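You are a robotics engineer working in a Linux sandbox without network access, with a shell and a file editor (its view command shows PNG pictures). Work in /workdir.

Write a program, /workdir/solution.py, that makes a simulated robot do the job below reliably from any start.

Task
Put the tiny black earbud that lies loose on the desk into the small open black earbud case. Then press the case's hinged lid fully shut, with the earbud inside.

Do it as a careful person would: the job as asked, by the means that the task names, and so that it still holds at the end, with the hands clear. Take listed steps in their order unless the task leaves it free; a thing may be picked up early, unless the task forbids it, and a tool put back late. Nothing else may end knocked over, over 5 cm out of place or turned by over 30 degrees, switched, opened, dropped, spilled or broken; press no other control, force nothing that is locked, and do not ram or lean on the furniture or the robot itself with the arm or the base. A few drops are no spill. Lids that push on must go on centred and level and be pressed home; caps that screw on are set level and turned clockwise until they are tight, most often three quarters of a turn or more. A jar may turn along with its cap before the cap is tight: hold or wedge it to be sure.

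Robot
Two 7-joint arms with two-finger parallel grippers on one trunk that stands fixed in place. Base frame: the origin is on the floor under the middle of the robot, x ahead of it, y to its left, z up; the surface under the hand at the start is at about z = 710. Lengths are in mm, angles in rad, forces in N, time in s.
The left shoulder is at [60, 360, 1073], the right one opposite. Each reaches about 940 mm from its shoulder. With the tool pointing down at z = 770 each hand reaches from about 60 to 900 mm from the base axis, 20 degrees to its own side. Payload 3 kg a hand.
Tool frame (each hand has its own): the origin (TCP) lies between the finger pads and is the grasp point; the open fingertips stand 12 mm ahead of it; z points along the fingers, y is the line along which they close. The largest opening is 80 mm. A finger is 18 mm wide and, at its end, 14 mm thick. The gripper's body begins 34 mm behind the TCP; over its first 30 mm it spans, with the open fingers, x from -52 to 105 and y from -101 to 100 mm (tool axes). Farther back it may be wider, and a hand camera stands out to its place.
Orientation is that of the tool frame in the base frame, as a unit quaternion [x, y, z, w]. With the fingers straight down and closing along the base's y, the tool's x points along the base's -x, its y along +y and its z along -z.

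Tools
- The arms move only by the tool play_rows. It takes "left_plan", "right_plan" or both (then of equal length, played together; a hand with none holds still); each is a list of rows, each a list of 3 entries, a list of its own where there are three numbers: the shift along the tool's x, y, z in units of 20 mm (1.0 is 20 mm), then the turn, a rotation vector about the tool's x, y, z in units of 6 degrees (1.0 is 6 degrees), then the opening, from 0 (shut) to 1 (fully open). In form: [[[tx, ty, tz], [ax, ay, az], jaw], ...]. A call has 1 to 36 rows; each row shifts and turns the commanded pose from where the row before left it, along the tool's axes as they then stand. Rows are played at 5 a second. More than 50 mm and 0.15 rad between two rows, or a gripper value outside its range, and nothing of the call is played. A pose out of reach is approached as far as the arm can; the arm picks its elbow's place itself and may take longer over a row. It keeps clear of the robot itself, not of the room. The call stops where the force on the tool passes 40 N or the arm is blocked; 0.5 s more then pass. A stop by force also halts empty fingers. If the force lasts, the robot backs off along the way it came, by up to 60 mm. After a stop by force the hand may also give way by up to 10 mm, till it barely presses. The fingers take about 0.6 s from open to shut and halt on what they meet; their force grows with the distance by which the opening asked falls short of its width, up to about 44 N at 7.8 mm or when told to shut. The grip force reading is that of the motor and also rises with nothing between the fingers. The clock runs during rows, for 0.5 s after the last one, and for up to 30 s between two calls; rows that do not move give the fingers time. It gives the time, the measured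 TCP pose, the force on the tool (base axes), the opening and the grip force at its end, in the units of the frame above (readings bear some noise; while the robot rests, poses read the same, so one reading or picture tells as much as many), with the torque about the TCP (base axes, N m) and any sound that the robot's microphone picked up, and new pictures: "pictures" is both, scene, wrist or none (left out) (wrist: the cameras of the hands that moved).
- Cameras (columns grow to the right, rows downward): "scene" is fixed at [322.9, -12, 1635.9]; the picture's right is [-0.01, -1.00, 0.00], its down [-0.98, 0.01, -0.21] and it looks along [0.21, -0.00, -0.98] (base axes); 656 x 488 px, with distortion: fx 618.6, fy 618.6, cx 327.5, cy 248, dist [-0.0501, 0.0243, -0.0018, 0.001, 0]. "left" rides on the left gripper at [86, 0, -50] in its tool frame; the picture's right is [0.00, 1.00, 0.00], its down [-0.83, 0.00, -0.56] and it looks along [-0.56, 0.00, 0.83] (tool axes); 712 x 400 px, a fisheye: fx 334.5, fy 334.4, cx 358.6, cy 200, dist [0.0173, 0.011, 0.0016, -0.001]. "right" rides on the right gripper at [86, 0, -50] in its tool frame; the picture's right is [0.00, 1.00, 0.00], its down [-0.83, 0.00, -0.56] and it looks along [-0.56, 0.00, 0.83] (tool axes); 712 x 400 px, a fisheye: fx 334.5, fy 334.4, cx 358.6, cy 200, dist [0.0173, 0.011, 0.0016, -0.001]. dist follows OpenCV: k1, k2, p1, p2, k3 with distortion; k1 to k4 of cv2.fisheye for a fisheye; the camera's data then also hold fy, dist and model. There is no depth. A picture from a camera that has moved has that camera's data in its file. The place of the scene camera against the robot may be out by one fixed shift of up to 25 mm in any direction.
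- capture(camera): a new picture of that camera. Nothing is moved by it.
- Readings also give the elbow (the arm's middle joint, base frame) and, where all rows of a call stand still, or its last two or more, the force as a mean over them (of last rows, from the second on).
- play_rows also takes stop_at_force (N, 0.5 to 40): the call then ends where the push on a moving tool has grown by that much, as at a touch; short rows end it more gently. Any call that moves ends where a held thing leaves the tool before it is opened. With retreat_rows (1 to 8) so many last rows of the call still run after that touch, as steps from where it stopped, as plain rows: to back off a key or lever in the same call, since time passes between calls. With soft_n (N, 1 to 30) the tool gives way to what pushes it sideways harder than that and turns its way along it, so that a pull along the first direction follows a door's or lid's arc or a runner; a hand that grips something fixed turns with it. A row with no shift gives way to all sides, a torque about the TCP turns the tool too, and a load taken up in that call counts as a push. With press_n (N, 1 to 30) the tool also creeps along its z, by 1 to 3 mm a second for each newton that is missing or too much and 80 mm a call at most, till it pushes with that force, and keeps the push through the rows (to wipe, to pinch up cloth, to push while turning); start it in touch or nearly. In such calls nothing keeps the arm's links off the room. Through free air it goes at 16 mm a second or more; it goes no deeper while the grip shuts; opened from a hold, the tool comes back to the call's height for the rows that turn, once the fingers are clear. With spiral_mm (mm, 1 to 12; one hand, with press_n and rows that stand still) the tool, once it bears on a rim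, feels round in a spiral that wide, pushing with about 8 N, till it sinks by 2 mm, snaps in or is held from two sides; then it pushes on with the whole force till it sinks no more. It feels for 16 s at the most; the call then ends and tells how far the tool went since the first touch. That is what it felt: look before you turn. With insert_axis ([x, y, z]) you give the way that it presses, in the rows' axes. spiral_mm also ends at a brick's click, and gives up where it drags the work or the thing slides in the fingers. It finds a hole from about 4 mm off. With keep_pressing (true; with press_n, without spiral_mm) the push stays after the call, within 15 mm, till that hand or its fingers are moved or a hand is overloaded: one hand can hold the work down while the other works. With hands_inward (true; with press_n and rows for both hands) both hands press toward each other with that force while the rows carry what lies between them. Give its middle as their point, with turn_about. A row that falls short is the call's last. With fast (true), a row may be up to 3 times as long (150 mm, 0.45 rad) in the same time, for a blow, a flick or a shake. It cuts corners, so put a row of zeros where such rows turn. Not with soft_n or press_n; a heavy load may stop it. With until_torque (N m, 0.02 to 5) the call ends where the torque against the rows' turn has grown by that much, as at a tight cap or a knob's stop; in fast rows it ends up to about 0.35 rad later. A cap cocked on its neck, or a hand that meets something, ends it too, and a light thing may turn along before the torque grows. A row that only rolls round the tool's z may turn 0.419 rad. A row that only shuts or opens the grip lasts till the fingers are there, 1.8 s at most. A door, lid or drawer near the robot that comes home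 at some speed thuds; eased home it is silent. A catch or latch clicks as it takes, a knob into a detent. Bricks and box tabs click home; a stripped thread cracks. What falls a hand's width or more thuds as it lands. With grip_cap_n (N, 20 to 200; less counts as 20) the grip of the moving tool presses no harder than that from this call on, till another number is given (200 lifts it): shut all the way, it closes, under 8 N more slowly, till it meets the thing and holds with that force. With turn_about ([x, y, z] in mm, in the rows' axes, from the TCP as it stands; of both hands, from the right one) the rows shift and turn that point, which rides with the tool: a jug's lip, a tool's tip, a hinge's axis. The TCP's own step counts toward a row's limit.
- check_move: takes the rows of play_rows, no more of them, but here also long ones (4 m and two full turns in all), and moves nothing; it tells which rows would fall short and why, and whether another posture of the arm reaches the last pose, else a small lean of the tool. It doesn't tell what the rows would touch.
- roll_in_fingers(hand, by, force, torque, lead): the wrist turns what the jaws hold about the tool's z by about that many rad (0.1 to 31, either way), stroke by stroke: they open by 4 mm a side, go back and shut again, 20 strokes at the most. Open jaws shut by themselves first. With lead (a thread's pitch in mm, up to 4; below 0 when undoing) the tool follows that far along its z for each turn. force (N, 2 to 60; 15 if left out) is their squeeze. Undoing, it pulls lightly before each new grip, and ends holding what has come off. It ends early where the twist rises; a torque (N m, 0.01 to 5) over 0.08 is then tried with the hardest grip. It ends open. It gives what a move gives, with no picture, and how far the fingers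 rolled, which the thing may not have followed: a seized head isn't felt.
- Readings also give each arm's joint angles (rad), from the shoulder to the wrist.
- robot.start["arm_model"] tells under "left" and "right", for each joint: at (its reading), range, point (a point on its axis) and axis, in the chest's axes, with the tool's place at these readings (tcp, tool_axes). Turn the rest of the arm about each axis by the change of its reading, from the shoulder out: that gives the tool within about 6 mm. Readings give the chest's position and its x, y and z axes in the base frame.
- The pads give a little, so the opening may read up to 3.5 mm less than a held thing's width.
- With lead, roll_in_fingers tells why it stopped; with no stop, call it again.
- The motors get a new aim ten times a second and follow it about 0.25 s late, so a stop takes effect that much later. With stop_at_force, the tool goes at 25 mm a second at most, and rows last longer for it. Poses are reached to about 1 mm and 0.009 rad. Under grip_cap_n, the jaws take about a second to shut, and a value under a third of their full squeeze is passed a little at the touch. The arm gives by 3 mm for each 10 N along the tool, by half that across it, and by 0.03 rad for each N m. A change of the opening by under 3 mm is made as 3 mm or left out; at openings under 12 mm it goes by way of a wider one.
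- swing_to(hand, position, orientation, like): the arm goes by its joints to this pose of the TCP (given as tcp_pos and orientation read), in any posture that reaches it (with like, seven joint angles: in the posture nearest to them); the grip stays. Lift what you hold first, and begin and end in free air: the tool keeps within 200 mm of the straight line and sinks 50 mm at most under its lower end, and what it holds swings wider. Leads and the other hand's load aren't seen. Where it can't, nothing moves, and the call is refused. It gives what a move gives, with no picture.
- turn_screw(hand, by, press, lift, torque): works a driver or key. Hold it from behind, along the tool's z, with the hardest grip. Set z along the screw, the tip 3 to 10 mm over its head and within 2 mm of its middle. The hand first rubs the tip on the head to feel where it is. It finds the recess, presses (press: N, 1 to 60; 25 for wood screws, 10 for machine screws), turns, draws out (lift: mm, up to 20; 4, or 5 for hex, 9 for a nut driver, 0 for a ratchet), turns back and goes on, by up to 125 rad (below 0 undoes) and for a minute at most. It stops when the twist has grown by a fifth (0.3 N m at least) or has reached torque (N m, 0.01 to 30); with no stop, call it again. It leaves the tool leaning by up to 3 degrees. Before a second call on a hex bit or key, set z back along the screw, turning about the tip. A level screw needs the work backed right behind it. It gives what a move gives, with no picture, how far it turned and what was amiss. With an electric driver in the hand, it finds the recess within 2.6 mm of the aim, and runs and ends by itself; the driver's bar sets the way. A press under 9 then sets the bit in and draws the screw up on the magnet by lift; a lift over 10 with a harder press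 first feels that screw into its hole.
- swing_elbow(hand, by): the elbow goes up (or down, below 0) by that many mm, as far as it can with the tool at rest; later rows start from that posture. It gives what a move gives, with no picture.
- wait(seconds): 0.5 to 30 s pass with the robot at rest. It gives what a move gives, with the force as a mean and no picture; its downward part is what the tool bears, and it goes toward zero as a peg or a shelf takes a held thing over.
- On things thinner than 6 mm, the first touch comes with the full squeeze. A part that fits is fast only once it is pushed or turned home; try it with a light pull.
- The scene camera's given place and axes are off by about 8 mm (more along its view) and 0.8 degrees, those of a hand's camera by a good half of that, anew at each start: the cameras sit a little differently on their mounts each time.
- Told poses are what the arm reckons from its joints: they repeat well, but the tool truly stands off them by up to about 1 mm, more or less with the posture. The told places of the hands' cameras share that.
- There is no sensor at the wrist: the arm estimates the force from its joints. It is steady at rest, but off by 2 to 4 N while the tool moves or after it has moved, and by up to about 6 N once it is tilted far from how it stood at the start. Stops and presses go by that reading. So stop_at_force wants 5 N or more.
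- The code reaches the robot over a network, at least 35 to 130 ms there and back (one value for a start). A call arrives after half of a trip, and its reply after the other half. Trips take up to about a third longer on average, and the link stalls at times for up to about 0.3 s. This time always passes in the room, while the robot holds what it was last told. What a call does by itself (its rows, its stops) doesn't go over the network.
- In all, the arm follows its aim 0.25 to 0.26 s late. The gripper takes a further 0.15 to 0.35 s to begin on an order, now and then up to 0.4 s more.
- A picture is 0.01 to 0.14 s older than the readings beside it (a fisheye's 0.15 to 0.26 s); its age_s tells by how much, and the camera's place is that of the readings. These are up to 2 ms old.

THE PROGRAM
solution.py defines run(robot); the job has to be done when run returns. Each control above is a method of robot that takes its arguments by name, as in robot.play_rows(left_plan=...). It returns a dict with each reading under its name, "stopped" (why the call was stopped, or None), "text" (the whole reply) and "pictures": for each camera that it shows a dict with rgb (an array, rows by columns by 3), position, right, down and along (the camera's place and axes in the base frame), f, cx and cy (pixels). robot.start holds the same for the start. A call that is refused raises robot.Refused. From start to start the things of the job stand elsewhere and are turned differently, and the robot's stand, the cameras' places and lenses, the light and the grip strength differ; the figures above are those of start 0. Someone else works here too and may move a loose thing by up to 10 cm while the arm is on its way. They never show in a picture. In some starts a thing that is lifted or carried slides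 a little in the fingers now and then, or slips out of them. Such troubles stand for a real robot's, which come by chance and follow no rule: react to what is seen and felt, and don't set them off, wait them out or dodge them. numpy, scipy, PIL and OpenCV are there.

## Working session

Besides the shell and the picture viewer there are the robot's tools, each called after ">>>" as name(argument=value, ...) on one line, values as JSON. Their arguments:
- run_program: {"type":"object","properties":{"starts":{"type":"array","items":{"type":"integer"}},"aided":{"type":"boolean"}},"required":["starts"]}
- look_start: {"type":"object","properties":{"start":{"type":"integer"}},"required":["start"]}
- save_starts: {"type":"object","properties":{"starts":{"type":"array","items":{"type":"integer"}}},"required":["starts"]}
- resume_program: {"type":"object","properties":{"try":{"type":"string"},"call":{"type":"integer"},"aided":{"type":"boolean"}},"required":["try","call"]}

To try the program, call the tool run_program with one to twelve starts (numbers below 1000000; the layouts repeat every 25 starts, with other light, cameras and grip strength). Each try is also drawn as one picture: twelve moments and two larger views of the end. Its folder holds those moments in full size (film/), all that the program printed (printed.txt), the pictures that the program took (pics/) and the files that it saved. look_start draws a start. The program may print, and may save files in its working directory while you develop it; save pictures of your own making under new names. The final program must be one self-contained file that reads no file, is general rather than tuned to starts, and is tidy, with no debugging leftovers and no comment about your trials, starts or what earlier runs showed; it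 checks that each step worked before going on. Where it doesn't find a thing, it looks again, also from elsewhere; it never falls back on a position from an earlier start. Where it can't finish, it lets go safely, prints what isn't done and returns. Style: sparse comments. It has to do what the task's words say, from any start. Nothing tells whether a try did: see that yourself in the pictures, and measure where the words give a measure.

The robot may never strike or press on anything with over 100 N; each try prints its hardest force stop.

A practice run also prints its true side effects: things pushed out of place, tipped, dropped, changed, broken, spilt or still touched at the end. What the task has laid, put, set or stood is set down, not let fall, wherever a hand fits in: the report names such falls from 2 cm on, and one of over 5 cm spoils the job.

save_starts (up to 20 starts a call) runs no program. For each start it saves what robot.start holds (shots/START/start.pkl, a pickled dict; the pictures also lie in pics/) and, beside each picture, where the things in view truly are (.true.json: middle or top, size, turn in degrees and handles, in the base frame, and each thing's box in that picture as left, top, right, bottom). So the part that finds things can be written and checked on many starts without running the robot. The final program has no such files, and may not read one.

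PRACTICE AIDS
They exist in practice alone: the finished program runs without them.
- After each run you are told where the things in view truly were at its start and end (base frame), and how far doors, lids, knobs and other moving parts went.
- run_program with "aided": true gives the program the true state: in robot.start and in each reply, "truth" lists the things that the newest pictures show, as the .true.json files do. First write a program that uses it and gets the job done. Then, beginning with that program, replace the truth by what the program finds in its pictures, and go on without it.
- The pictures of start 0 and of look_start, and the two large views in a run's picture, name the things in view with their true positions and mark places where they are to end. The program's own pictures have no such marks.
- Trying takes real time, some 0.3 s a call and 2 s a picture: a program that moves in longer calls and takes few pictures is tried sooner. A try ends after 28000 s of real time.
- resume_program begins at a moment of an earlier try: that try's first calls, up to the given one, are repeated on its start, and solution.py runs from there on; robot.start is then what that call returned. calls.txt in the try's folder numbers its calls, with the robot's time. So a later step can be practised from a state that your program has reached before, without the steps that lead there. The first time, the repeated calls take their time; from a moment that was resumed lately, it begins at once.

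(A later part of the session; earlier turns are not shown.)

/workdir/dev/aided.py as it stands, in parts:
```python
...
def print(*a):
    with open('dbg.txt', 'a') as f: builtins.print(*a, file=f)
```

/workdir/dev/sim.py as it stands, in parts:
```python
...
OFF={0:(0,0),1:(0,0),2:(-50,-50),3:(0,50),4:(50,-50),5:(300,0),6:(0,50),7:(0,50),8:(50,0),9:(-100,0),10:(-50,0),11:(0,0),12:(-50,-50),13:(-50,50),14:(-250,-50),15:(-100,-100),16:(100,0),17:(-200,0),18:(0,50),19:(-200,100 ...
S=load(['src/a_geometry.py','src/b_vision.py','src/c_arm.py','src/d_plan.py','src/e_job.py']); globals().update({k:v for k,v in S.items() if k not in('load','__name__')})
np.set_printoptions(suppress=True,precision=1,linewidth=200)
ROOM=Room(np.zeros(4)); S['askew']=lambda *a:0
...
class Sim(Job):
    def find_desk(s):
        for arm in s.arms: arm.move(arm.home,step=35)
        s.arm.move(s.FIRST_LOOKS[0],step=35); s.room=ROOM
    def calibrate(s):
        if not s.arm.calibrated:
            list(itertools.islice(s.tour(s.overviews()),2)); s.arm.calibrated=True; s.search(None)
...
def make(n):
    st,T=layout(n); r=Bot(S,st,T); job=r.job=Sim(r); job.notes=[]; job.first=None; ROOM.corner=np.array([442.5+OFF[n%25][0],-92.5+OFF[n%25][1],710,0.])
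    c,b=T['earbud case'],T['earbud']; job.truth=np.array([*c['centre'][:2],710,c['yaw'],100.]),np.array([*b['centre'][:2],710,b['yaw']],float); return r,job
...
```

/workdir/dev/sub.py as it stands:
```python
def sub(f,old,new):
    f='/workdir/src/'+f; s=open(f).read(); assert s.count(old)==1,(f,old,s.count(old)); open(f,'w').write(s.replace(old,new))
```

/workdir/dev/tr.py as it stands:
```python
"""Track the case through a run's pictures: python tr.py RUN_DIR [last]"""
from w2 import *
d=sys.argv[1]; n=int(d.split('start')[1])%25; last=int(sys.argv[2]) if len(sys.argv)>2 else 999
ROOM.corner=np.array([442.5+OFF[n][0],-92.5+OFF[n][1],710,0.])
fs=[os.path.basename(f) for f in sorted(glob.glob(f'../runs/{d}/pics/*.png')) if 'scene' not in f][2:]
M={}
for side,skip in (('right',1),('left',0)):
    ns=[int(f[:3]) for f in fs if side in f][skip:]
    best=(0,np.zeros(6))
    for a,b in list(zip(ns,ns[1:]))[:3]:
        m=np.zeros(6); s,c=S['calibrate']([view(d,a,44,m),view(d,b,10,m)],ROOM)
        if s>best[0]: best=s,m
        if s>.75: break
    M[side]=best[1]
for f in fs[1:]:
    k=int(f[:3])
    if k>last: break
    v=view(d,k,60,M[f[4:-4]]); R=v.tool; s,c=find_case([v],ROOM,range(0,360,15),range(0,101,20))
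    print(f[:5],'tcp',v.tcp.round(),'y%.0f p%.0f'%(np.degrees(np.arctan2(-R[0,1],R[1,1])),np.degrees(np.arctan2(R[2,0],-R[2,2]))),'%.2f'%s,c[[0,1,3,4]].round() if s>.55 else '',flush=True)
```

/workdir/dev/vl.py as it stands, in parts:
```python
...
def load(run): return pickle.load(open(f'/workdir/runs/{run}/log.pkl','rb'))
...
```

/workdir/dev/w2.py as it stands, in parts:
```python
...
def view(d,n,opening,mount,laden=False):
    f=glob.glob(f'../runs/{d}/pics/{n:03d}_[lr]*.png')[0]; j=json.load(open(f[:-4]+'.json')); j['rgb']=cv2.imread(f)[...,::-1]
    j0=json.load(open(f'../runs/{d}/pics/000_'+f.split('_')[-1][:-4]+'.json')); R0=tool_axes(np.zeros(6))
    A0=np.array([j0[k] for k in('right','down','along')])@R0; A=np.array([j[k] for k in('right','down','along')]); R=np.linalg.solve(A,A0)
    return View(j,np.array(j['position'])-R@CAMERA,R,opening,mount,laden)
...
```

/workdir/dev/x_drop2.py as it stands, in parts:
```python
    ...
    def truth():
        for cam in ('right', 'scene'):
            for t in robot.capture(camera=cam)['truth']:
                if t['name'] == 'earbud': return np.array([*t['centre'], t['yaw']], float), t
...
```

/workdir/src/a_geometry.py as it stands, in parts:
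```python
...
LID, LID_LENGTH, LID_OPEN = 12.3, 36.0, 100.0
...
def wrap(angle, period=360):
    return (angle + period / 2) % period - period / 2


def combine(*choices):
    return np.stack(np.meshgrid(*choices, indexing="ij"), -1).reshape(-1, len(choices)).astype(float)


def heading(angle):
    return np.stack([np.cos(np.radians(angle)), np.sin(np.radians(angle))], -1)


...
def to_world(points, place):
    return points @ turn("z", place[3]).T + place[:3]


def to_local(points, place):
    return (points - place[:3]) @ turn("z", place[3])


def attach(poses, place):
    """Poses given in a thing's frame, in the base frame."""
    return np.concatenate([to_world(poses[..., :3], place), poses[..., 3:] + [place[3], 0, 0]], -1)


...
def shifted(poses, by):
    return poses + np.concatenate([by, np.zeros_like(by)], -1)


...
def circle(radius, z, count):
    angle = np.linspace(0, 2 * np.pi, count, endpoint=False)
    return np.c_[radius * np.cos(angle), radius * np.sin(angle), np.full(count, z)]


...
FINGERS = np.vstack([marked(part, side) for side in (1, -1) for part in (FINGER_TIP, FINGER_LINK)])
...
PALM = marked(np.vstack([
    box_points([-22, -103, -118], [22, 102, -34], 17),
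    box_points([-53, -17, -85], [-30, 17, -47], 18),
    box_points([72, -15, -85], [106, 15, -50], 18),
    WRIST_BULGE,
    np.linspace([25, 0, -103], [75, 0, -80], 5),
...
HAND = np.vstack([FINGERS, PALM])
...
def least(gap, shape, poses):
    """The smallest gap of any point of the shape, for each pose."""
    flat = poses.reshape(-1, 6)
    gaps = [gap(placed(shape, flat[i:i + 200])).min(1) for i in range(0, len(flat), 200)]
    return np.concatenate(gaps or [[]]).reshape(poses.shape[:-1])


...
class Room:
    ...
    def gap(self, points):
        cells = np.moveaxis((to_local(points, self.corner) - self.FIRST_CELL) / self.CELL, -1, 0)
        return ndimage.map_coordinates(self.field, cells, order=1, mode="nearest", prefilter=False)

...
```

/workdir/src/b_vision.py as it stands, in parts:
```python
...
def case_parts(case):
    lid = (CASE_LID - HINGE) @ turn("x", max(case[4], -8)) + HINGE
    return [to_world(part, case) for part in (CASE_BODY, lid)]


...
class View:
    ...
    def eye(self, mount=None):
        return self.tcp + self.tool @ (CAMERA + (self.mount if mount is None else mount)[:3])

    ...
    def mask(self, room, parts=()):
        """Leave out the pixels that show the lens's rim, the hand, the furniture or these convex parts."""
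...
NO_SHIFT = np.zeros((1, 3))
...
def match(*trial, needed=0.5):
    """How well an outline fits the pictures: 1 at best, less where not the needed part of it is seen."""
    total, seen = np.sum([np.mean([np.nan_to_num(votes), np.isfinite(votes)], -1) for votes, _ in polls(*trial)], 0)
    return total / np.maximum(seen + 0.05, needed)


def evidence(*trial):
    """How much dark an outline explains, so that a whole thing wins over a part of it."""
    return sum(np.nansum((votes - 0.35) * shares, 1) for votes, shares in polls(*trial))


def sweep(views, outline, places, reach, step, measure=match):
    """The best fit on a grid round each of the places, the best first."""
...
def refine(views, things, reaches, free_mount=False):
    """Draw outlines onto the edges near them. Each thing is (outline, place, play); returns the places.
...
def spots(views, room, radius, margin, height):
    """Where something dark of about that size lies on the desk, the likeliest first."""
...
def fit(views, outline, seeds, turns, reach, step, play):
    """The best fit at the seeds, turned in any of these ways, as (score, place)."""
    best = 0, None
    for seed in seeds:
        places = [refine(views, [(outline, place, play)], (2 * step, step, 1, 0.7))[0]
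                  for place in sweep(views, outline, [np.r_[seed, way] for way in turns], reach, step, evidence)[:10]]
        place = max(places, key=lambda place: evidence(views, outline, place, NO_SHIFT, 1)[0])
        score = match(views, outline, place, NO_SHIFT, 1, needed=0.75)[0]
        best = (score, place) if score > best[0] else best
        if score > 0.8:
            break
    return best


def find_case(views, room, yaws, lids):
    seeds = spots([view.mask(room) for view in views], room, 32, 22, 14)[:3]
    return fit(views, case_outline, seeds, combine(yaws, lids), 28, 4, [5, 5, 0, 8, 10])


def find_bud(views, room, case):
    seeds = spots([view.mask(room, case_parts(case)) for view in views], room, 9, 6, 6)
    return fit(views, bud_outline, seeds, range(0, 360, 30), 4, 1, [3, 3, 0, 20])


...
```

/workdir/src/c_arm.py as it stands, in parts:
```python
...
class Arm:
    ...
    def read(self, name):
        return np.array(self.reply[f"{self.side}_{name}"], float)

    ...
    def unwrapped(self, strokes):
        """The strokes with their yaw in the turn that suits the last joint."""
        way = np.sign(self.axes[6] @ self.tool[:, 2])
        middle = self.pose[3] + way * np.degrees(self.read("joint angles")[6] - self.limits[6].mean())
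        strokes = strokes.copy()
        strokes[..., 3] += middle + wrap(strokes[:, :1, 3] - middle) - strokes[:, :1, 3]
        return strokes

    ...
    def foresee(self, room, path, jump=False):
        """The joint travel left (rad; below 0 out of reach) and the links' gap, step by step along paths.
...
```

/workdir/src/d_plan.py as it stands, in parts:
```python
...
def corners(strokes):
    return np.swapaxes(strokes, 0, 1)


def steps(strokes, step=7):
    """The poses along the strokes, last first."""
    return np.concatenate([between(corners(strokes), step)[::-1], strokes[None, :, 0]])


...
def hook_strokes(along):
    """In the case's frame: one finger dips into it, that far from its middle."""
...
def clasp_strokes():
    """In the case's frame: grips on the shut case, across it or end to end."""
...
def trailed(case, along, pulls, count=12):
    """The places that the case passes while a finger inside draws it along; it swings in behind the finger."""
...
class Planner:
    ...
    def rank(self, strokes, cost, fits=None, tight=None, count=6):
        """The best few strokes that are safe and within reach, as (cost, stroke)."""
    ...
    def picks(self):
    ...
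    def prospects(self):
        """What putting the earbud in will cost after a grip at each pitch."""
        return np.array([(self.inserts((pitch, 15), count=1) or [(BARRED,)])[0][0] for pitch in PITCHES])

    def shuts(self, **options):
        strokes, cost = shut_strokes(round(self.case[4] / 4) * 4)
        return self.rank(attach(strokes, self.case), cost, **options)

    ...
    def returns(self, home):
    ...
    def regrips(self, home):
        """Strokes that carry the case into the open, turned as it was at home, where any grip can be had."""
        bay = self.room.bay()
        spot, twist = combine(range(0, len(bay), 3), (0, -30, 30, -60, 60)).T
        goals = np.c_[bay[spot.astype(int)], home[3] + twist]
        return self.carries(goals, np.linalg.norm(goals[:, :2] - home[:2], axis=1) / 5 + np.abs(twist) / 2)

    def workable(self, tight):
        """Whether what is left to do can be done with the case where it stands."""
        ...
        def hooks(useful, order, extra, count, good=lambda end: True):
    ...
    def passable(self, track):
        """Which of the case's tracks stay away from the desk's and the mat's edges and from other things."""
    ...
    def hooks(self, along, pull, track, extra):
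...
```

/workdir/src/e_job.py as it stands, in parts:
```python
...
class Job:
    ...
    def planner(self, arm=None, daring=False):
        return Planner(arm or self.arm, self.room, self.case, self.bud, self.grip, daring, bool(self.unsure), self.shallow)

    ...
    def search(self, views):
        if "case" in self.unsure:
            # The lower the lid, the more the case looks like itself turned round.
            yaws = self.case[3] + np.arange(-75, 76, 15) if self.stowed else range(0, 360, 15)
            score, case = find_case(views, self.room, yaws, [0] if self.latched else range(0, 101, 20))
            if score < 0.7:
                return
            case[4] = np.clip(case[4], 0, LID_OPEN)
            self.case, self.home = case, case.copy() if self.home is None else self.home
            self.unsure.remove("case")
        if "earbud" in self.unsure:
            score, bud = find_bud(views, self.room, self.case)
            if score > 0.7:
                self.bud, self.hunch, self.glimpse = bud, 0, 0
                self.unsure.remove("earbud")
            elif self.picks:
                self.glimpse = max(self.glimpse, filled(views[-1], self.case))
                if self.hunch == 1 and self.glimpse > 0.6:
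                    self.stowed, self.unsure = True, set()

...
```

```bash
cd /workdir/dev; export OMP_NUM_THREADS=1; python - <<'E'
from sub import sub
sub('b_vision.py','''    """The best fit at the seeds, turned in any of these ways, as (score, place)."""
    best = 0, None
    for seed in seeds:
        places = [refine(views, [(outline, place, play)], (2 * step, step, 1, 0.7))[0]
                  for place in sweep(views, outline, [np.r_[seed, way] for way in turns], reach, step, evidence)[:10]]
        place = max(places, key=lambda place: evidence(views, outline, place, NO_SHIFT, 1)[0])
        score = match(views, outline, place, NO_SHIFT, 1, needed=0.75)[0]
        best = (score, place) if score > best[0] else best
        if score > 0.8:
            break
    return best


def find_case(views, room, yaws, lids):
    seeds = spots([view.mask(room) for view in views], room, 32, 22, 14)[:3]
    return fit(views, case_outline, seeds, combine(yaws, lids), 28, 4, [5, 5, 0, 8, 10])
''','''    """The best place near the seeds, turned in any of these ways, or None if none fits well."""
    def best(places):
        return max(places, key=lambda place: evidence(views, outline, place, NO_SHIFT, 1)[0], default=None)

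    rough = [sweep(views, outline, [np.r_[seed, way] for way in turns], reach, step, evidence)[:10] for seed in seeds]
    fine = [best(refine(views, [(outline, place, play)], (2 * step, step, 1, 0.7))[0] for place in near) for near in rough]
    return best(place for place in fine if match(views, outline, place, NO_SHIFT, 1, needed=0.75)[0] > 0.7)


def find_case(views, room, last, latched):
    """With its lid low the case looks like itself turned round, so then it is taken to face about as it last did."""
    seeds = spots([view.mask(room) for view in views], room, 32, 22, 14)
    turns = combine(range(0, 360, 15), [] if latched else [LID_OPEN])
    if last is not None:
        seeds.append(last[:3])
        turns = np.vstack([turns, combine(last[3] + np.arange(-75, 76, 15), [0] if latched else range(0, 101, 20))])
    return fit(views, case_outline, seeds, turns, 28, 4, [5, 5, 0, 8, 10])
''')
sub('e_job.py','''            # The lower the lid, the more the case looks like itself turned round.
            yaws = self.case[3] + np.arange(-75, 76, 15) if self.stowed else range(0, 360, 15)
            score, case = find_case(views, self.room, yaws, [0] if self.latched else range(0, 101, 20))
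            if score < 0.7:
                return
''','''            case = find_case(views, self.room, self.case, self.latched)
            if case is None:
                return
''')
sub('e_job.py','''            score, bud = find_bud(views, self.room, self.case)
            if score > 0.7:
''','''            bud = find_bud(views, self.room, self.case)
            if bud is not None:
''')
E
cat > y3.py <<'E'
"""Old against new finder on the pictures of runs: python y3.py 047"""
from w2 import *
O=load(['src_bak10/a_geometry.py','src_bak10/b_vision.py'])
for dd in sorted(sum((glob.glob(f'../runs/{a}*') for a in sys.argv[1:]),[])):
    d=os.path.basename(dd); n=int(d.split('start')[1])%25
    ROOM.corner=np.array([442.5+OFF[n][0],-92.5+OFF[n][1],710,0.])
    fs=[os.path.basename(f) for f in sorted(glob.glob(f'../runs/{d}/pics/*.png')) if 'scene' not in f][2:]
    ns=[int(f[:3]) for f in fs if 'right' in f][1:]; best=(0,None,None,None)
    for a,b in list(zip(ns,ns[1:]))[:3]:
        m=np.zeros(6); vs=[view(d,a,44,m),view(d,b,10,m)]; s,c=S['calibrate'](vs,ROOM)
        if s>best[0]: best=s,m,vs,b,c
        if s>.75: break
    _,m,vs,b,ROOM.corner=best
    t=time.time(); last=find_case(vs,ROOM,None,False); t=time.time()-t; s,old=O['find_case'](vs,ROOM,range(0,360,15),range(0,101,20))
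    f=lambda c:None if c is None else c[[0,1,3,4][:len(c)-1]].round()
    print(d,'first',f(last),'old %.2f'%s,f(old),'t%.0f'%t,end=' ')
    if last is None: print(); continue
    s,ob=O['find_bud'](vs,ROOM,last); print('bud',f(find_bud(vs,ROOM,last)),'old %.2f'%s,f(ob),flush=True)
    for name in [x for x in fs if 'right' in x and int(x[:3])>b][:30]:
        v=view(d,int(name[:3]),60,m)
        if np.linalg.norm(v.eye()-last[:3])<150 or v.tcp[2]<790: continue
        new=find_case([v],ROOM,last,False); s,old=O['find_case']([v],ROOM,last[3]+np.arange(-75,76,15),range(0,101,20)); old=old if s>.7 else None
        same=(new is None)==(old is None) and (new is None or np.abs(np.r_[(new-old)[:2],wrap(new[3]-old[3]),(new[4]-old[4])/3]).max()<3)
        sb,ob=O['find_bud']([v],ROOM,last if new is None else new); nb=find_bud([v],ROOM,last if new is None else new); ob=ob if sb>.7 else None
        sameb=(nb is None)==(ob is None) and (nb is None or np.abs(nb-ob)[:2].max()<2)
        print('   ',name[:3],'.' if same else f'DIFF new {f(new)} old {f(old)} last {f(last)}','' if sameb else f'BUD new {f(nb)} old {f(ob)}',end='' if same and sameb else '\n',flush=True)
        if new is not None: last=new
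    print()
E
timeout 570 python y3.py 047_start50 047_start51; cat /tmp/mc_v7.txt | cut -c1-200
```

```text
047_start500 first [559. -16. 133.  98.] old 0.94 [559. -16. 133.  98.] t4 bud [642.  -9. 342.] old 0.92 [642.  -9. 342.]
    037 .     041 .     054 .     065 . 
047_start502 first [613. -41.   7.  98.] old 0.95 [613. -41.   7.  98.] t5 bud [448.  42. 141.] old 0.95 [448.  42. 141.]
    024 .     045 .     049 .     074 .     078 .     091 .     101 .     107 .     113 .     118 .     124 . 
047_start504 first [555. -12. 176.  99.] old 0.96 [555. -12. 176.  99.] t4 bud [646. -54. 141.] old 0.95 [646. -54. 141.]
    024 .     048 .     052 .     065 .     076 .     092 . 
047_start506 first [476.  74.  16.  99.] old 0.92 [476.  74.  16.  99.] t4 bud [524.  10.  24.] old 0.95 [524.  10.  24.]
    018 .     022 .     026 .     030 .     053 .     057 .     061 .     075 .     079 .     090 . 
047_start507 first [608.   7. 228. 100.] old 0.85 [608.   7. 228. 100.] t4 bud [683. 115. 331.] old 0.95 [683. 115. 331.]
    040 .     057 .     068 . 
047_start509 first [472.   2. 171.  99.] old 0.96 [472.   2. 171.  99.] t4 bud [566.  13. 224.] old 0.96 [566.  13. 224.]
    038 .     042 .     055 .     067 . 
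047_start510 first [426.  31. 327.  99.] old 0.97 [426.  31. 327.  99.] t4 bud [516. -62. 220.] old 0.96 [516. -62. 220.]
    037 DIFF new [426.  31. 326. 102.] old [455.  84. 326.  -8.] last [426.  31. 327.  99.] 
    041 .     045 .     049 .     053 .     057 .     061 .     065 .     074 .     078 .     082 .     093 .     096 .     100 .     109 .     113 .     116 .     125 .     128 .     132 .     135 .     138 .     142 . seed 1000 [481. -25.] 132 | 0 ok room 20 j 0.34 rows 348 laden 38 z48 stray 0.00 t21 grip[p6 r20 o46 d7] put[p6 r30 fall3 tilt0 ac0 y-90] shut[p-6 r23] shut[p0 r28] put[p-24 r27]
seed 1001 [483.  82.] 63 | 1 ok room 12 j 0.27 rows 401 laden 32 z48 stray 0.52 t94 draw[p-24 r23 60mm] grip[p-12 r71 o46 d3] put[p-12 r22 fall14 tilt0 ac-0 y-80] shut[p-24 r22] shut[p-24 r22] put[p-3
seed 1002 [616.  53.] 19 | 2 ok room 10 j 0.11 rows 926 laden 131 z56 stray 0.00 t88 draw[p6 r21 75mm] grip[p-30 r19 o80 d10] LAY grip[p-30 r37 o46 d-6] LAY grip[p36 r38 o46 d0] LAY grip[p30 r36 o46 d
seed 1003 [506. 120.] 179 | 3 ok room 15 j 0.32 rows 457 laden 63 z50 stray 0.70 t78 draw[p-36 r22 135mm] grip[p42 r44 o46 d0] put[p42 r21 fall11 tilt0 ac-2 y-80] shut[p30 r27] shut[p30 r22] put[p36 r
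seed 1004 [556.  38.] 158 | 4 ok room 15 j 0.36 rows 427 laden 33 z47 stray 0.33 t41 draw[p-30 r28 60mm] grip[p-18 r23 o46 d7] put[p-18 r20 fall14 tilt0 ac0 y-90] shut[p24 r22] shut[p0 r23] put[p-24 r
seed 1005 [630.  43.] 95 | 5 FAIL room 67 j 0.34 rows 127 laden 0 z0 stray 1.92 t33 no safe way to grip the earbud.
seed 1006 [483. 111.] 8 | 6 ok room 16 j 0.26 rows 342 laden 20 z47 stray 0.75 t9 draw[p-24 r16 120mm] grip[p36 r39 o46 d0] put[p36 r21 fall11 tilt0 ac-2 y-100] shut[p-18 r23] shut[p0 r22]
seed 1007 [689.  -6.] -125 | 7 ok room 5 j 0.35 rows 314 laden 28 z45 stray 0.63 t33 draw[p-24 r28 75mm] grip[p6 r7 o80 d-26] put[p6 r24 fall18 tilt0 ac-2 y110] shut[p0 r32] shut[p0 r32]
seed 1008 [590. 148.] 125 | 8 ok room 7 j 0.20 rows 683 laden 36 z48 stray 0.70 t100 drawL[p-30 r7 60mm] drawL[p-24 r8 60mm] drawL[p-24 r22 60mm] gripL[p30 r24 o46 d9] putL[p30 r22 fall11 tilt0 ac-2 y
seed 1009 [555.  91.] 176 | 9 FAIL room 35 j 0.26 rows 118 laden 0 z0 stray 1.81 t96 no safe way to grip the earbud.
seed 1010 [537.  74.] -13 | 10 ok room 15 j 0.24 rows 461 laden 26 z47 stray 0.00 t31 draw[p-42 r23 90mm] grip[p18 r44 o46 d2] put[p18 r21 fall3 tilt0 ac-2 y-90] shut[p0 r22] shut[p18 r22] put[p-18 r2
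```

```bash
cd /workdir/dev; export OMP_NUM_THREADS=1; cat ../runs/047_start521/printed.txt | sort | uniq -c; cat > y4.py <<'E'
from sim import *
def at(n,x,y,yaw):
    r,job=make(n); case,bud=job.truth; job.first=case.copy(); case[[0,1,3]]=x,y,yaw; return r,job
if __name__=='__main__':
    r,job=at(21,559,84,-25); job.find_desk(); job.calibrate(); print('bud',to_local(job.bud[:3],ROOM.corner),'case',to_local(job.case[:3],ROOM.corner))
    for arm in job.arms:
        p=job.planner(arm,daring=True)
        print(arm.side,'workable',[p.workable(t) for t in (12,7,3)],'shuts',len(p.shuts()),'ins',p.prospects().round(),'picks',len(p.picks()))
        along, length, direction = combine((-16, 16), range(30, 211, 15), range(-114, 115, 12)).T
        pulls = heading(p.case[3] + direction) * (np.sign(along) * length)[:, None]
        tracks=trailed(p.case,along,pulls); free=p.passable(tracks); print('free',free.sum(),'of',len(free),sorted(set(zip(along[free],direction[free]))))
        for al in (-16,16):
            st,c=hook_strokes(al); st=attach(st,p.case); g=least(ROOM.gap,HAND,corners(st)).min(0); k=np.argsort(-g)[:5]; print(al,[(g[i].round(),st[i,1,3:5].round()) for i in k],len(p.rank(st,c)))
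        print('pulls',len(p.pulls(arm,job.home,True)))
E
python y4.py
```

```text
      1 Not done: the earbud is not in the case; the lid is not shut; the case is out of its place.
      6 Trying again: no safe way to grip the earbud.
      1 Trying again: the case is not seen where it was.
bud [120.5  22.5   0. ] case [316.5 176.5   0. ]
right workable [False, False, True] shuts 6 ins [1000000. 1000000. 1000000.     119.     125.     133. 1000000. 1000000. 1000000. 1000000. 1000000. 1000000. 1000000. 1000000. 1000000. 1000000. 1000000.] picks 6
free 206 of 520 [(np.float64(-16.0), np.float64(-102.0)), (np.float64(-16.0), np.float64(-90.0)), (np.float64(-16.0), np.float64(-78.0)), (np.float64(-16.0), np.float64(-66.0)), (np.float64(-16.0), np.float64(-54.0)), (np.float64(-16.0), np.float64(-42.0)), (np.float64(-16.0), np.float64(-30.0)), (np.float64(-16.0), np.float64(-18.0)), (np.float64(-16.0), np.float64(-6.0)), (np.float64(-16.0), np.float64(6.0)), (np.float64(-16.0), np.float64(18.0)), (np.float64(-16.0), np.float64(30.0)), (np.float64(-16.0), np.float64(42.0)), (np.float64(16.0), np.float64(78.0)), (np.float64(16.0), np.float64(90.0)), (np.float64(16.0), np.float64(102.0)), (np.float64(16.0), np.float64(114.0))]
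-16 [(np.float32(13.0), array([-25., -30.])), (np.float32(12.0), array([-25., -30.])), (np.float32(9.0), array([155.,  24.])), (np.float32(9.0), array([-25., -24.])), (np.float32(9.0), array([145.,  30.]))] 2
16 [(np.float32(-10.0), array([245.,   0.])), (np.float32(-10.0), array([245.,   0.])), (np.float32(-11.0), array([65.,  0.])), (np.float32(-11.0), array([65.,  0.])), (np.float32(-16.0), array([295.,   6.]))] 0
pulls 0
left workable [False, False, False] shuts 6 ins [1000000. 1000000. 1000000. 1000000. 1000000. 1000000. 1000000. 1000000. 1000000. 1000000. 1000000. 1000000. 1000000. 1000000. 1000000. 1000000. 1000000.] picks 6
free 206 of 520 [(np.float64(-16.0), np.float64(-102.0)), (np.float64(-16.0), np.float64(-90.0)), (np.float64(-16.0), np.float64(-78.0)), (np.float64(-16.0), np.float64(-66.0)), (np.float64(-16.0), np.float64(-54.0)), (np.float64(-16.0), np.float64(-42.0)), (np.float64(-16.0), np.float64(-30.0)), (np.float64(-16.0), np.float64(-18.0)), (np.float64(-16.0), np.float64(-6.0)), (np.float64(-16.0), np.float64(6.0)), (np.float64(-16.0), np.float64(18.0)), (np.float64(-16.0), np.float64(30.0)), (np.float64(-16.0), np.float64(42.0)), (np.float64(16.0), np.float64(78.0)), (np.float64(16.0), np.float64(90.0)), (np.float64(16.0), np.float64(102.0)), (np.float64(16.0), np.float64(114.0))]
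-16 [(np.float32(13.0), array([-25., -30.])), (np.float32(12.0), array([-25., -30.])), (np.float32(9.0), array([155.,  24.])), (np.float32(9.0), array([-25., -24.])), (np.float32(9.0), array([145.,  30.]))] 4
16 [(np.float32(-10.0), array([245.,   0.])), (np.float32(-10.0), array([245.,   0.])), (np.float32(-11.0), array([65.,  0.])), (np.float32(-11.0), array([65.,  0.])), (np.float32(-16.0), array([295.,   6.]))] 0
pulls 0
```

```bash
cd /workdir/dev; export OMP_NUM_THREADS=1; cat > y5.py <<'E'
from y4 import *
r,job=at(21,559,84,-25); job.find_desk(); job.calibrate()
p=job.planner(job.arms[0],daring=True)
along, length, direction = combine((-16,), (20,30,45,60,90), range(-114, 115, 12)).T
pulls = heading(p.case[3] + direction) * (np.sign(along) * length)[:, None]
tracks=trailed(p.case,along,pulls); free=p.passable(tracks)
st,c=hook_strokes(-16); st=attach(st,p.case); g=least(ROOM.gap,HAND,corners(st)).min(0); st=st[g>3]; print(len(st),sorted(set(map(tuple,st[:,1,3:5].round().tolist()))))
for i in np.flatnonzero(free):
    s2=np.concatenate([st, shifted(st[:, ::-1], np.r_[pulls[i], 0])], 1); g=least(ROOM.gap,HAND,steps(s2)).min(0)
    h=p.hooks(along[i],pulls[i],tracks[:,i],0)
    print(length[i],direction[i],to_local(tracks[-1,i,:3],ROOM.corner)[:2].round(),'%.0f'%tracks[-1,i,3],'hand %.0f'%g.max(),len(h),end=' || ' if i%2 else '\n')
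import cv2
X,Y=np.meshgrid(np.arange(520,-60,-1),np.arange(420,-200,-1),indexing='ij'); H=np.zeros(X.shape)
for z in range(10,300,10):
    H[ROOM.gap(to_world(np.dstack([X,Y,0*X+z]).astype(float),ROOM.corner))<0]=z
im=cv2.applyColorMap((H*.85).astype(np.uint8),cv2.COLORMAP_JET); im[H==0]=255; im[(H==0)&(Y<0)&(X>0)&(X<338)]=200; im[(H==0)&(X<-4)]=120
px=lambda q:(int(420-q[1]),int(520-q[0]))
for n in range(25):
    r,j=make(n); c=j.truth[0]; cv2.polylines(im,[cv2.convexHull(np.array([px(q) for q in to_local(case_parts(c)[0],ROOM.corner)]))],True,(0,160,0),1); cv2.circle(im,px(to_local(j.truth[1][:3],ROOM.corner)),3,(0,0,0),-1)
for c in ([316.5,176.5,0,-25,100],[243,177,0,25,100],[110,262,0,0,100]):
    for part in case_parts(np.array(c,float)): cv2.polylines(im,[cv2.convexHull(np.array([px(q) for q in part]))],True,(0,0,255),2)
cv2.imwrite('../dev_a.png',cv2.resize(im,None,fx=1.5,fy=1.5))
E
python y5.py; echo; cut -c1-260 /tmp/mc_v7.txt | tail -n +12
```

```text
14 [(-25.0, -30.0), (-25.0, -24.0), (-25.0, -18.0), (145.0, 30.0), (155.0, 18.0), (155.0, 24.0), (245.0, 0.0), (325.0, -30.0)]
20.0 -102.0 [324. 186.] -31 hand 9 0 || 20.0 -90.0 [322. 188.] -31 hand 9 0
20.0 -78.0 [319. 189.] -31 hand 9 0 || 20.0 -66.0 [316. 189.] -30 hand 9 0
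20.0 -54.0 [313. 189.] -30 hand 9 0 || 20.0 -42.0 [311. 188.] -29 hand 9 0
20.0 -30.0 [308. 187.] -28 hand 9 0 || 20.0 -18.0 [306. 186.] -27 hand 9 0
20.0 -6.0 [304. 184.] -26 hand 9 0 || 20.0 6.0 [303. 181.] -24 hand 9 0
20.0 18.0 [303. 179.] -23 hand 9 0 || 20.0 30.0 [303. 176.] -22 hand 9 0
20.0 42.0 [304. 173.] -21 hand 9 0 || 20.0 54.0 [305. 171.] -20 hand 9 0
30.0 -102.0 [330. 193.] -35 hand 9 0 || 30.0 -90.0 [325. 196.] -35 hand 8 0
30.0 -78.0 [321. 198.] -35 hand 5 0 || 30.0 -66.0 [316. 198.] -34 hand 5 0
30.0 -54.0 [311. 198.] -33 hand 4 0 || 30.0 -42.0 [306. 197.] -31 hand 3 0
30.0 -30.0 [302. 195.] -30 hand 3 0 || 30.0 -18.0 [299. 192.] -28 hand 5 0
30.0 -6.0 [296. 189.] -26 hand 6 0 || 30.0 6.0 [294. 185.] -24 hand 6 0
30.0 18.0 [293. 180.] -22 hand 8 0 || 30.0 30.0 [293. 176.] -20 hand 8 0
30.0 42.0 [294. 171.] -19 hand 8 0 || 45.0 -102.0 [338. 204.] -41 hand 7 0 || 45.0 -90.0 [331. 208.] -41 hand 4 0
45.0 -78.0 [323. 211.] -40 hand 4 0 || 45.0 -66.0 [315. 212.] -39 hand 3 0
45.0 -54.0 [307. 212.] -37 hand 2 0 || 45.0 -42.0 [300. 210.] -35 hand 3 0
45.0 -30.0 [293. 207.] -32 hand 3 0 || 45.0 -18.0 [287. 202.] -29 hand 1 0
45.0 -6.0 [283. 196.] -27 hand -1 0 || 45.0 6.0 [280. 190.] -23 hand -0 0
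45.0 18.0 [278. 182.] -21 hand 1 0 || 45.0 30.0 [278. 175.] -18 hand 3 0
45.0 42.0 [280. 168.] -15 hand 7 0 || 60.0 -102.0 [345. 215.] -47 hand 4 0 || 60.0 -90.0 [336. 220.] -47 hand 4 0
60.0 -78.0 [325. 224.] -46 hand -0 0 || 60.0 -66.0 [314. 226.] -44 hand -6 0
60.0 -54.0 [304. 226.] -41 hand -9 0 || 60.0 -42.0 [293. 223.] -38 hand -10 0
60.0 -30.0 [284. 218.] -35 hand -9 0 || 60.0 -18.0 [276. 212.] -31 hand -13 0
60.0 -6.0 [270. 204.] -27 hand -12 0 || 60.0 6.0 [266. 195.] -23 hand -12 0
60.0 18.0 [264. 185.] -19 hand -12 0 || 60.0 30.0 [264. 174.] -15 hand -1 0
60.0 42.0 [266. 164.] -12 hand 4 0 || 90.0 -102.0 [361. 237.] -60 hand 1 0 || 90.0 -90.0 [346. 246.] -58 hand 4 0
90.0 -78.0 [330. 252.] -56 hand -11 0 || 90.0 -66.0 [313. 255.] -53 hand -13 0
90.0 -54.0 [297. 254.] -48 hand -15 0 || 90.0 -42.0 [281. 250.] -44 hand -15 0
90.0 -30.0 [266. 242.] -39 hand -17 0 || 90.0 -18.0 [254. 232.] -33 hand -14 0
90.0 -6.0 [244. 219.] -28 hand -16 0 || 90.0 6.0 [237. 205.] -22 hand -16 0
90.0 18.0 [234. 189.] -17 hand -16 0 || 90.0 30.0 [234. 173.] -11 hand -14 0
90.0 42.0 [238. 157.] -6 hand -3 0 || 
seed 1011 [569. 152.] -176 | 11 FAIL room 21 j 0.31 rows 133 laden 0 z0 stray 1.01 t48 no safe way to grip the earbud.
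seed 1012 [534.  32.] -118 | 12 ok room 17 j 0.34 rows 317 laden 28 z48 stray 0.67 t16 draw[p-18 r26 75mm] grip[p12 r23 o46 d1] put[p12 r19 fall14 tilt0 ac0 y80] shut[p-18 r22] shut[p0 r24]
seed 1013 [565. -57.] -38 | 13 ok room 20 j 0.32 rows 340 laden 38 z48 stray 0.00 t9 grip[p-12 r24 o46 d-1] put[p-6 r51 fall1 tilt6 ac0 y90] shut[p0 r38] shut[p0 r26] put[p-18 r29]
```

View /workdir/dev_a.png

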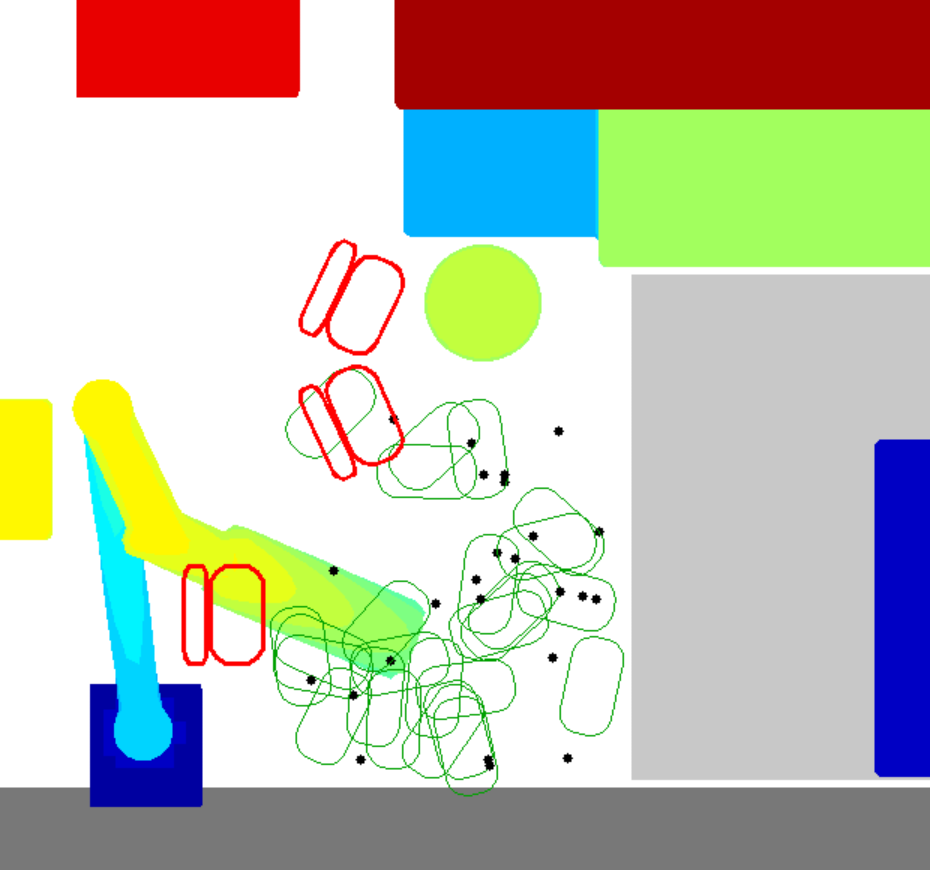

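```bash
cd /workdir/dev; export OMP_NUM_THREADS=1; cat ../runs/047_start502/printed.txt; python tr.py 047_start502 2>&1 | tail -9; cat > y6.py <<'E'
from y4 import *
r,job=at(2,636,35,25); job.find_desk(); job.calibrate(); job.bud=None; job.case[4]=0; print(to_local(job.home[:3],ROOM.corner),job.home)
for arm in job.arms:
    p=job.planner(arm,daring=True)
    st,c=clasp_strokes(); st=attach(st,p.case); g=least(ROOM.gap,HAND,corners(st)).min(0); k=np.argsort(-g)[:8]; print([(g[i].round(),*st[i,1,3:6].round()) for i in k],[(round(a),*s[1,3:5].round()) for a,s in p.rank(st,c)])
    print(len(p.returns(job.home)),len(p.regrips(job.home)))
E
python y6.py | sed 's/np.float[0-9]*//g'
```

```text
Trying again: the case is not seen where it was.
Trying again: no safe way to put the case back.
Trying again: no safe way to put the case back.
Trying again: no safe way to put the case back.
Trying again: no safe way to put the case back.
Trying again: no safe way to put the case back.
Not done: the case is out of its place.
Traceback (most recent call last):
  File "/workdir/dev/tr.py", line 18, in <module>
    v=view(d,k,60,M[f[4:-4]]); R=v.tool; s,c=find_case([v],ROOM,range(0,360,15),range(0,101,20))
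                                         ^^^
TypeError: cannot unpack non-iterable NoneType object
[220.5 101.5   0. ] [613. -41. 710.   7. 100.]
[((15.0), (319.0), (-12.0), (80.0)), ((15.0), (295.0), (0.0), (80.0)), ((14.0), (307.0), (-6.0), (80.0)), ((14.0), (319.0), (-12.0), (80.0)), ((13.0), (307.0), (-6.0), (80.0)), ((12.0), (319.0), (-12.0), (80.0)), ((12.0), (307.0), (-6.0), (80.0)), ((10.0), (283.0), (6.0), (80.0))] []
0 0
[((15.0), (319.0), (-12.0), (80.0)), ((15.0), (295.0), (0.0), (80.0)), ((14.0), (307.0), (-6.0), (80.0)), ((14.0), (319.0), (-12.0), (80.0)), ((13.0), (307.0), (-6.0), (80.0)), ((12.0), (319.0), (-12.0), (80.0)), ((12.0), (307.0), (-6.0), (80.0)), ((10.0), (283.0), (6.0), (80.0))] [(65, (-65.0), (6.0)), (67, (-53.0), (6.0)), (82, (-53.0), (6.0)), (86, (-65.0), (6.0)), (87, (-77.0), (6.0)), (88, (-77.0), (6.0))]
5 0
```

```bash
cd /workdir/dev; export OMP_NUM_THREADS=1; python - <<'E'
s=open('tr.py').read()
s=s.replace("s,c=find_case([v],ROOM,range(0,360,15),range(0,101,20))","c=find_case([v],ROOM,prev,False); prev=prev if c is None else c").replace("'%.2f'%s,c[[0,1,3,4]].round() if s>.55 else ''","'' if c is None else c[[0,1,3,4]].round()").replace("M={}","M={}; prev=None")
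open('tr.py','w').write(s)
E
timeout 575 python mf.py 2000 2200 > /tmp/mf_v7.txt; grep -c . /tmp/mf_v7.txt; grep NONE /tmp/mf_v7.txt;  cut -c1-230 /tmp/mc_v7.txt | tail -n +15
```

```text
200
2005 NONE [140.  60.] 111 x883 t9
2020 NONE [131. 219.] 178 x574 t8
2026 NONE [110. 277.] 77 x553 t4
2036 NONE [149. 208.] -171 x591 t6
2041 NONE [165. 263.] -98 x707 t2
2059 NONE [113. 187.] 146 x456 t8
2061 NONE [130. 288.] -168 x573 t3
2066 NONE [181. 210.] -99 x724 t5
2076 NONE [123. 259.] 98 x566 t3
2080 NONE [161. 134.] 120 x903 t4
2086 NONE [126. 245.] -161 x569 t5
2091 NONE [120. 271.] -133 x662 t2
2101 NONE [130. 249.] 103 x572 t3
2105 NONE [151.  66.] 89 x894 t7
2118 NONE [108. 253.] 145 x551 t4
2126 NONE [107. 269.] 69 x550 t5
2141 NONE [141. 268.] -120 x684 t2
2161 NONE [157. 204.] -151 x599 t5
2176 NONE [125. 265.] 97 x567 t4
2186 NONE [133. 293.] -153 x575 t4
2191 NONE [136. 286.] -131 x678 t2
seed 1014 [594.  68.] -29 | 14 ok room 10 j 0.13 rows 564 laden 71 z49 stray 0.52 t48 drawL[p48 r16 75mm] gripL[p-12 r53 o64 d31] putL[p-18 r21 fall3 tilt-6 ac-0 y90] shutL[p-24 r22] shutL[p-12 r22] putL[p48 r10]
seed 1015 [504.  43.] -186 | 15 ok room 10 j 0.14 rows 347 laden 32 z49 stray 0.62 t19 draw[p24 r25 45mm] grip[p-18 r10 o80 d-20] put[p-18 r22 fall14 tilt0 ac0 y-90] shut[p12 r22] shut[p24 r21]
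seed 1016 [599.  83.] -103 | 16 ok room 7 j 0.19 rows 619 laden 68 z59 stray 0.70 t126 drawL[p48 r7 135mm] grip[p48 r30 o46 d12] put[p48 r32 fall11 tilt0 ac-2 y-80] shut[p42 r24] shut[p42 r23] putL[p-42 r21]
seed 1017 [634.  13.] 124 | 17 ok room 13 j 0.25 rows 459 laden 88 z60 stray 0.50 t18 grip[p42 r13 o64 d13] LAY draw[p-6 r30 45mm] grip[p12 r26 o64 d-12] put[p12 r17 fall3 tilt0 ac0 y-90] shut[p12 r23] shut[p0 r38]
seed 1018 [514.  37.] 164 | 18 ok room 18 j 0.22 rows 433 laden 51 z49 stray 0.52 t66 draw[p30 r24 45mm] grip[p6 r21 o64 d13] put[p6 r19 fall18 tilt0 ac-0 y90] shut[p6 r25] shut[p24 r22] put[p-24 r18]
seed 1019 [662. 108.] 87 | 19 ok room 12 j 0.34 rows 400 laden 50 z138 stray 0.33 t17 grip[p-24 r24 o46 d-2] put[p-12 r14 fall1 tilt12 ac-2 y90] shut[p0 r12] shut[p-18 r16] put[p-12 r15]
seed 1020 [590.  94.] 181 | 20 FAIL room 33 j 0.33 rows 122 laden 0 z0 stray 1.88 t51 no safe way to grip the earbud.
seed 1021 [652. 142.] -20 | 21 ok room 11 j 0.32 rows 455 laden 53 z163 stray 0.52 t55 draw[p-18 r13 90mm] grip[p-12 r74 o46 d4] put[p-12 r19 fall18 tilt0 ac-2 y110] shut[p0 r19] shut[p-6 r22] put[p18 r11]
seed 1022 [616.  61.] -75 | 22 ok room 10 j 0.24 rows 473 laden 53 z50 stray 0.52 t86 draw[p-30 r10 45mm] grip[p12 r17 o46 d36] put[p12 r17 fall18 tilt0 ac0 y80] shut[p0 r21] shut[p0 r30] put[p12 r14] put[p-24 r20]
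seed 1023 [554.  48.] -72 | 23 ok room 8 j 0.32 rows 433 laden 76 z49 stray 0.72 t37 draw[p-24 r24 75mm] grip[p-30 r9 o80 d-18] LAY grip[p-18 r31 o46 d-6] put[p-18 r10 fall14 tilt0 ac0 y100] shut[p-18 r24] shut[p-30 r23]
```

```bash
cd /workdir/dev; export OMP_NUM_THREADS=1; cat > y7.py <<'E'
from y4 import *
r,job=at(21,559,84,-25); job.find_desk(); job.calibrate()
for arm in job.arms:
  p=job.planner(arm,daring=True)
  along, length, direction = combine((-16,), (30,45,60), (18,30,42)).T
  pulls = heading(p.case[3] + direction) * (np.sign(along) * length)[:, None]
  tracks=trailed(p.case,along,pulls)
  st,c=hook_strokes(-16); st=attach(st,p.case); g=least(ROOM.gap,HAND,corners(st)).min(0); st=arm.unwrapped(st[g>3])
  for i in (1,2,5,8):
    s2=np.concatenate([st, shifted(st[:, ::-1], np.r_[pulls[i], 0])], 1); g=least(ROOM.gap,HAND,steps(s2)).min(0)
    slack,room=arm.foresee(ROOM,corners(s2),jump=True).min(1); lid=functools.partial(lid_gap,case=tracks[-1,i])
    print(arm.side,length[i],direction[i])
    for k in np.flatnonzero(g>2): print('   ',s2[k,1,3:5],'hand %.0f slack %.2f link %.0f lid palm %.1f fingers %.1f ground %.1f'%(g[k],slack[k],room[k],least(lid,PALM,s2[k,2]),least(lid,FINGERS,s2[k,2]),least(ROOM.ground_gap,HAND,s2[k,2])))
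E
python y7.py
```

```text
right 30.0 30.0
    [-25. -24.] hand 8 slack 0.49 link -58 lid palm 6.0 fingers 16.6 ground 11.0
    [-25. -24.] hand 2 slack 0.48 link -58 lid palm 6.0 fingers 16.6 ground 11.0
    [-25. -18.] hand 3 slack 0.55 link -39 lid palm 8.4 fingers 16.7 ground 14.0
right 30.0 42.0
    [-25. -24.] hand 8 slack 0.50 link -57 lid palm 5.6 fingers 17.4 ground 11.0
    [-25. -24.] hand 7 slack 0.49 link -57 lid palm 5.6 fingers 17.4 ground 11.0
    [-35. -30.] hand 4 slack 0.30 link -69 lid palm 7.2 fingers 12.9 ground 14.0
    [-35. -30.] hand 3 slack 0.30 link -68 lid palm 7.2 fingers 12.9 ground 14.0
    [-25. -18.] hand 3 slack 0.55 link -38 lid palm 7.4 fingers 17.6 ground 14.0
    [155.  18.] hand 4 slack 0.68 link -8 lid palm 7.5 fingers 17.6 ground 14.0
right 45.0 42.0
    [-25. -24.] hand 7 slack 0.48 link -56 lid palm 5.5 fingers 16.8 ground 11.0
    [-25. -18.] hand 3 slack 0.54 link -38 lid palm 6.5 fingers 17.1 ground 14.0
    [155.  18.] hand 4 slack 0.68 link -9 lid palm 6.6 fingers 17.1 ground 14.0
right 60.0 42.0
    [-25. -18.] hand 3 slack 0.52 link -38 lid palm 5.9 fingers 16.7 ground 14.0
    [155.  18.] hand 4 slack 0.68 link -9 lid palm 5.9 fingers 16.7 ground 14.0
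left 30.0 30.0
    [-25. -24.] hand 8 slack 0.11 link -68 lid palm 6.0 fingers 16.6 ground 11.0
    [-25. -24.] hand 2 slack 0.11 link -68 lid palm 6.0 fingers 16.6 ground 11.0
    [-25. -18.] hand 3 slack 0.29 link -54 lid palm 8.4 fingers 16.7 ground 14.0
left 30.0 42.0
    [-25. -24.] hand 8 slack 0.12 link -67 lid palm 5.6 fingers 17.4 ground 11.0
    [-25. -24.] hand 7 slack 0.12 link -67 lid palm 5.6 fingers 17.4 ground 11.0
    [-35. -30.] hand 4 slack -0.08 link -62 lid palm 7.2 fingers 12.9 ground 14.0
    [-35. -30.] hand 3 slack -0.11 link -60 lid palm 7.2 fingers 12.9 ground 14.0
    [-25. -18.] hand 3 slack 0.30 link -54 lid palm 7.4 fingers 17.6 ground 14.0
    [-205.   18.] hand 4 slack 0.31 link -47 lid palm 7.5 fingers 17.6 ground 14.0
left 45.0 42.0
    [-25. -24.] hand 7 slack 0.10 link -68 lid palm 5.5 fingers 16.8 ground 11.0
    [-25. -18.] hand 3 slack 0.27 link -54 lid palm 6.5 fingers 17.1 ground 14.0
    [-205.   18.] hand 4 slack 0.28 link -47 lid palm 6.6 fingers 17.1 ground 14.0
left 60.0 42.0
    [-25. -18.] hand 3 slack 0.25 link -54 lid palm 5.9 fingers 16.7 ground 14.0
    [-205.   18.] hand 4 slack 0.24 link -47 lid palm 5.9 fingers 16.7 ground 14.0
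```

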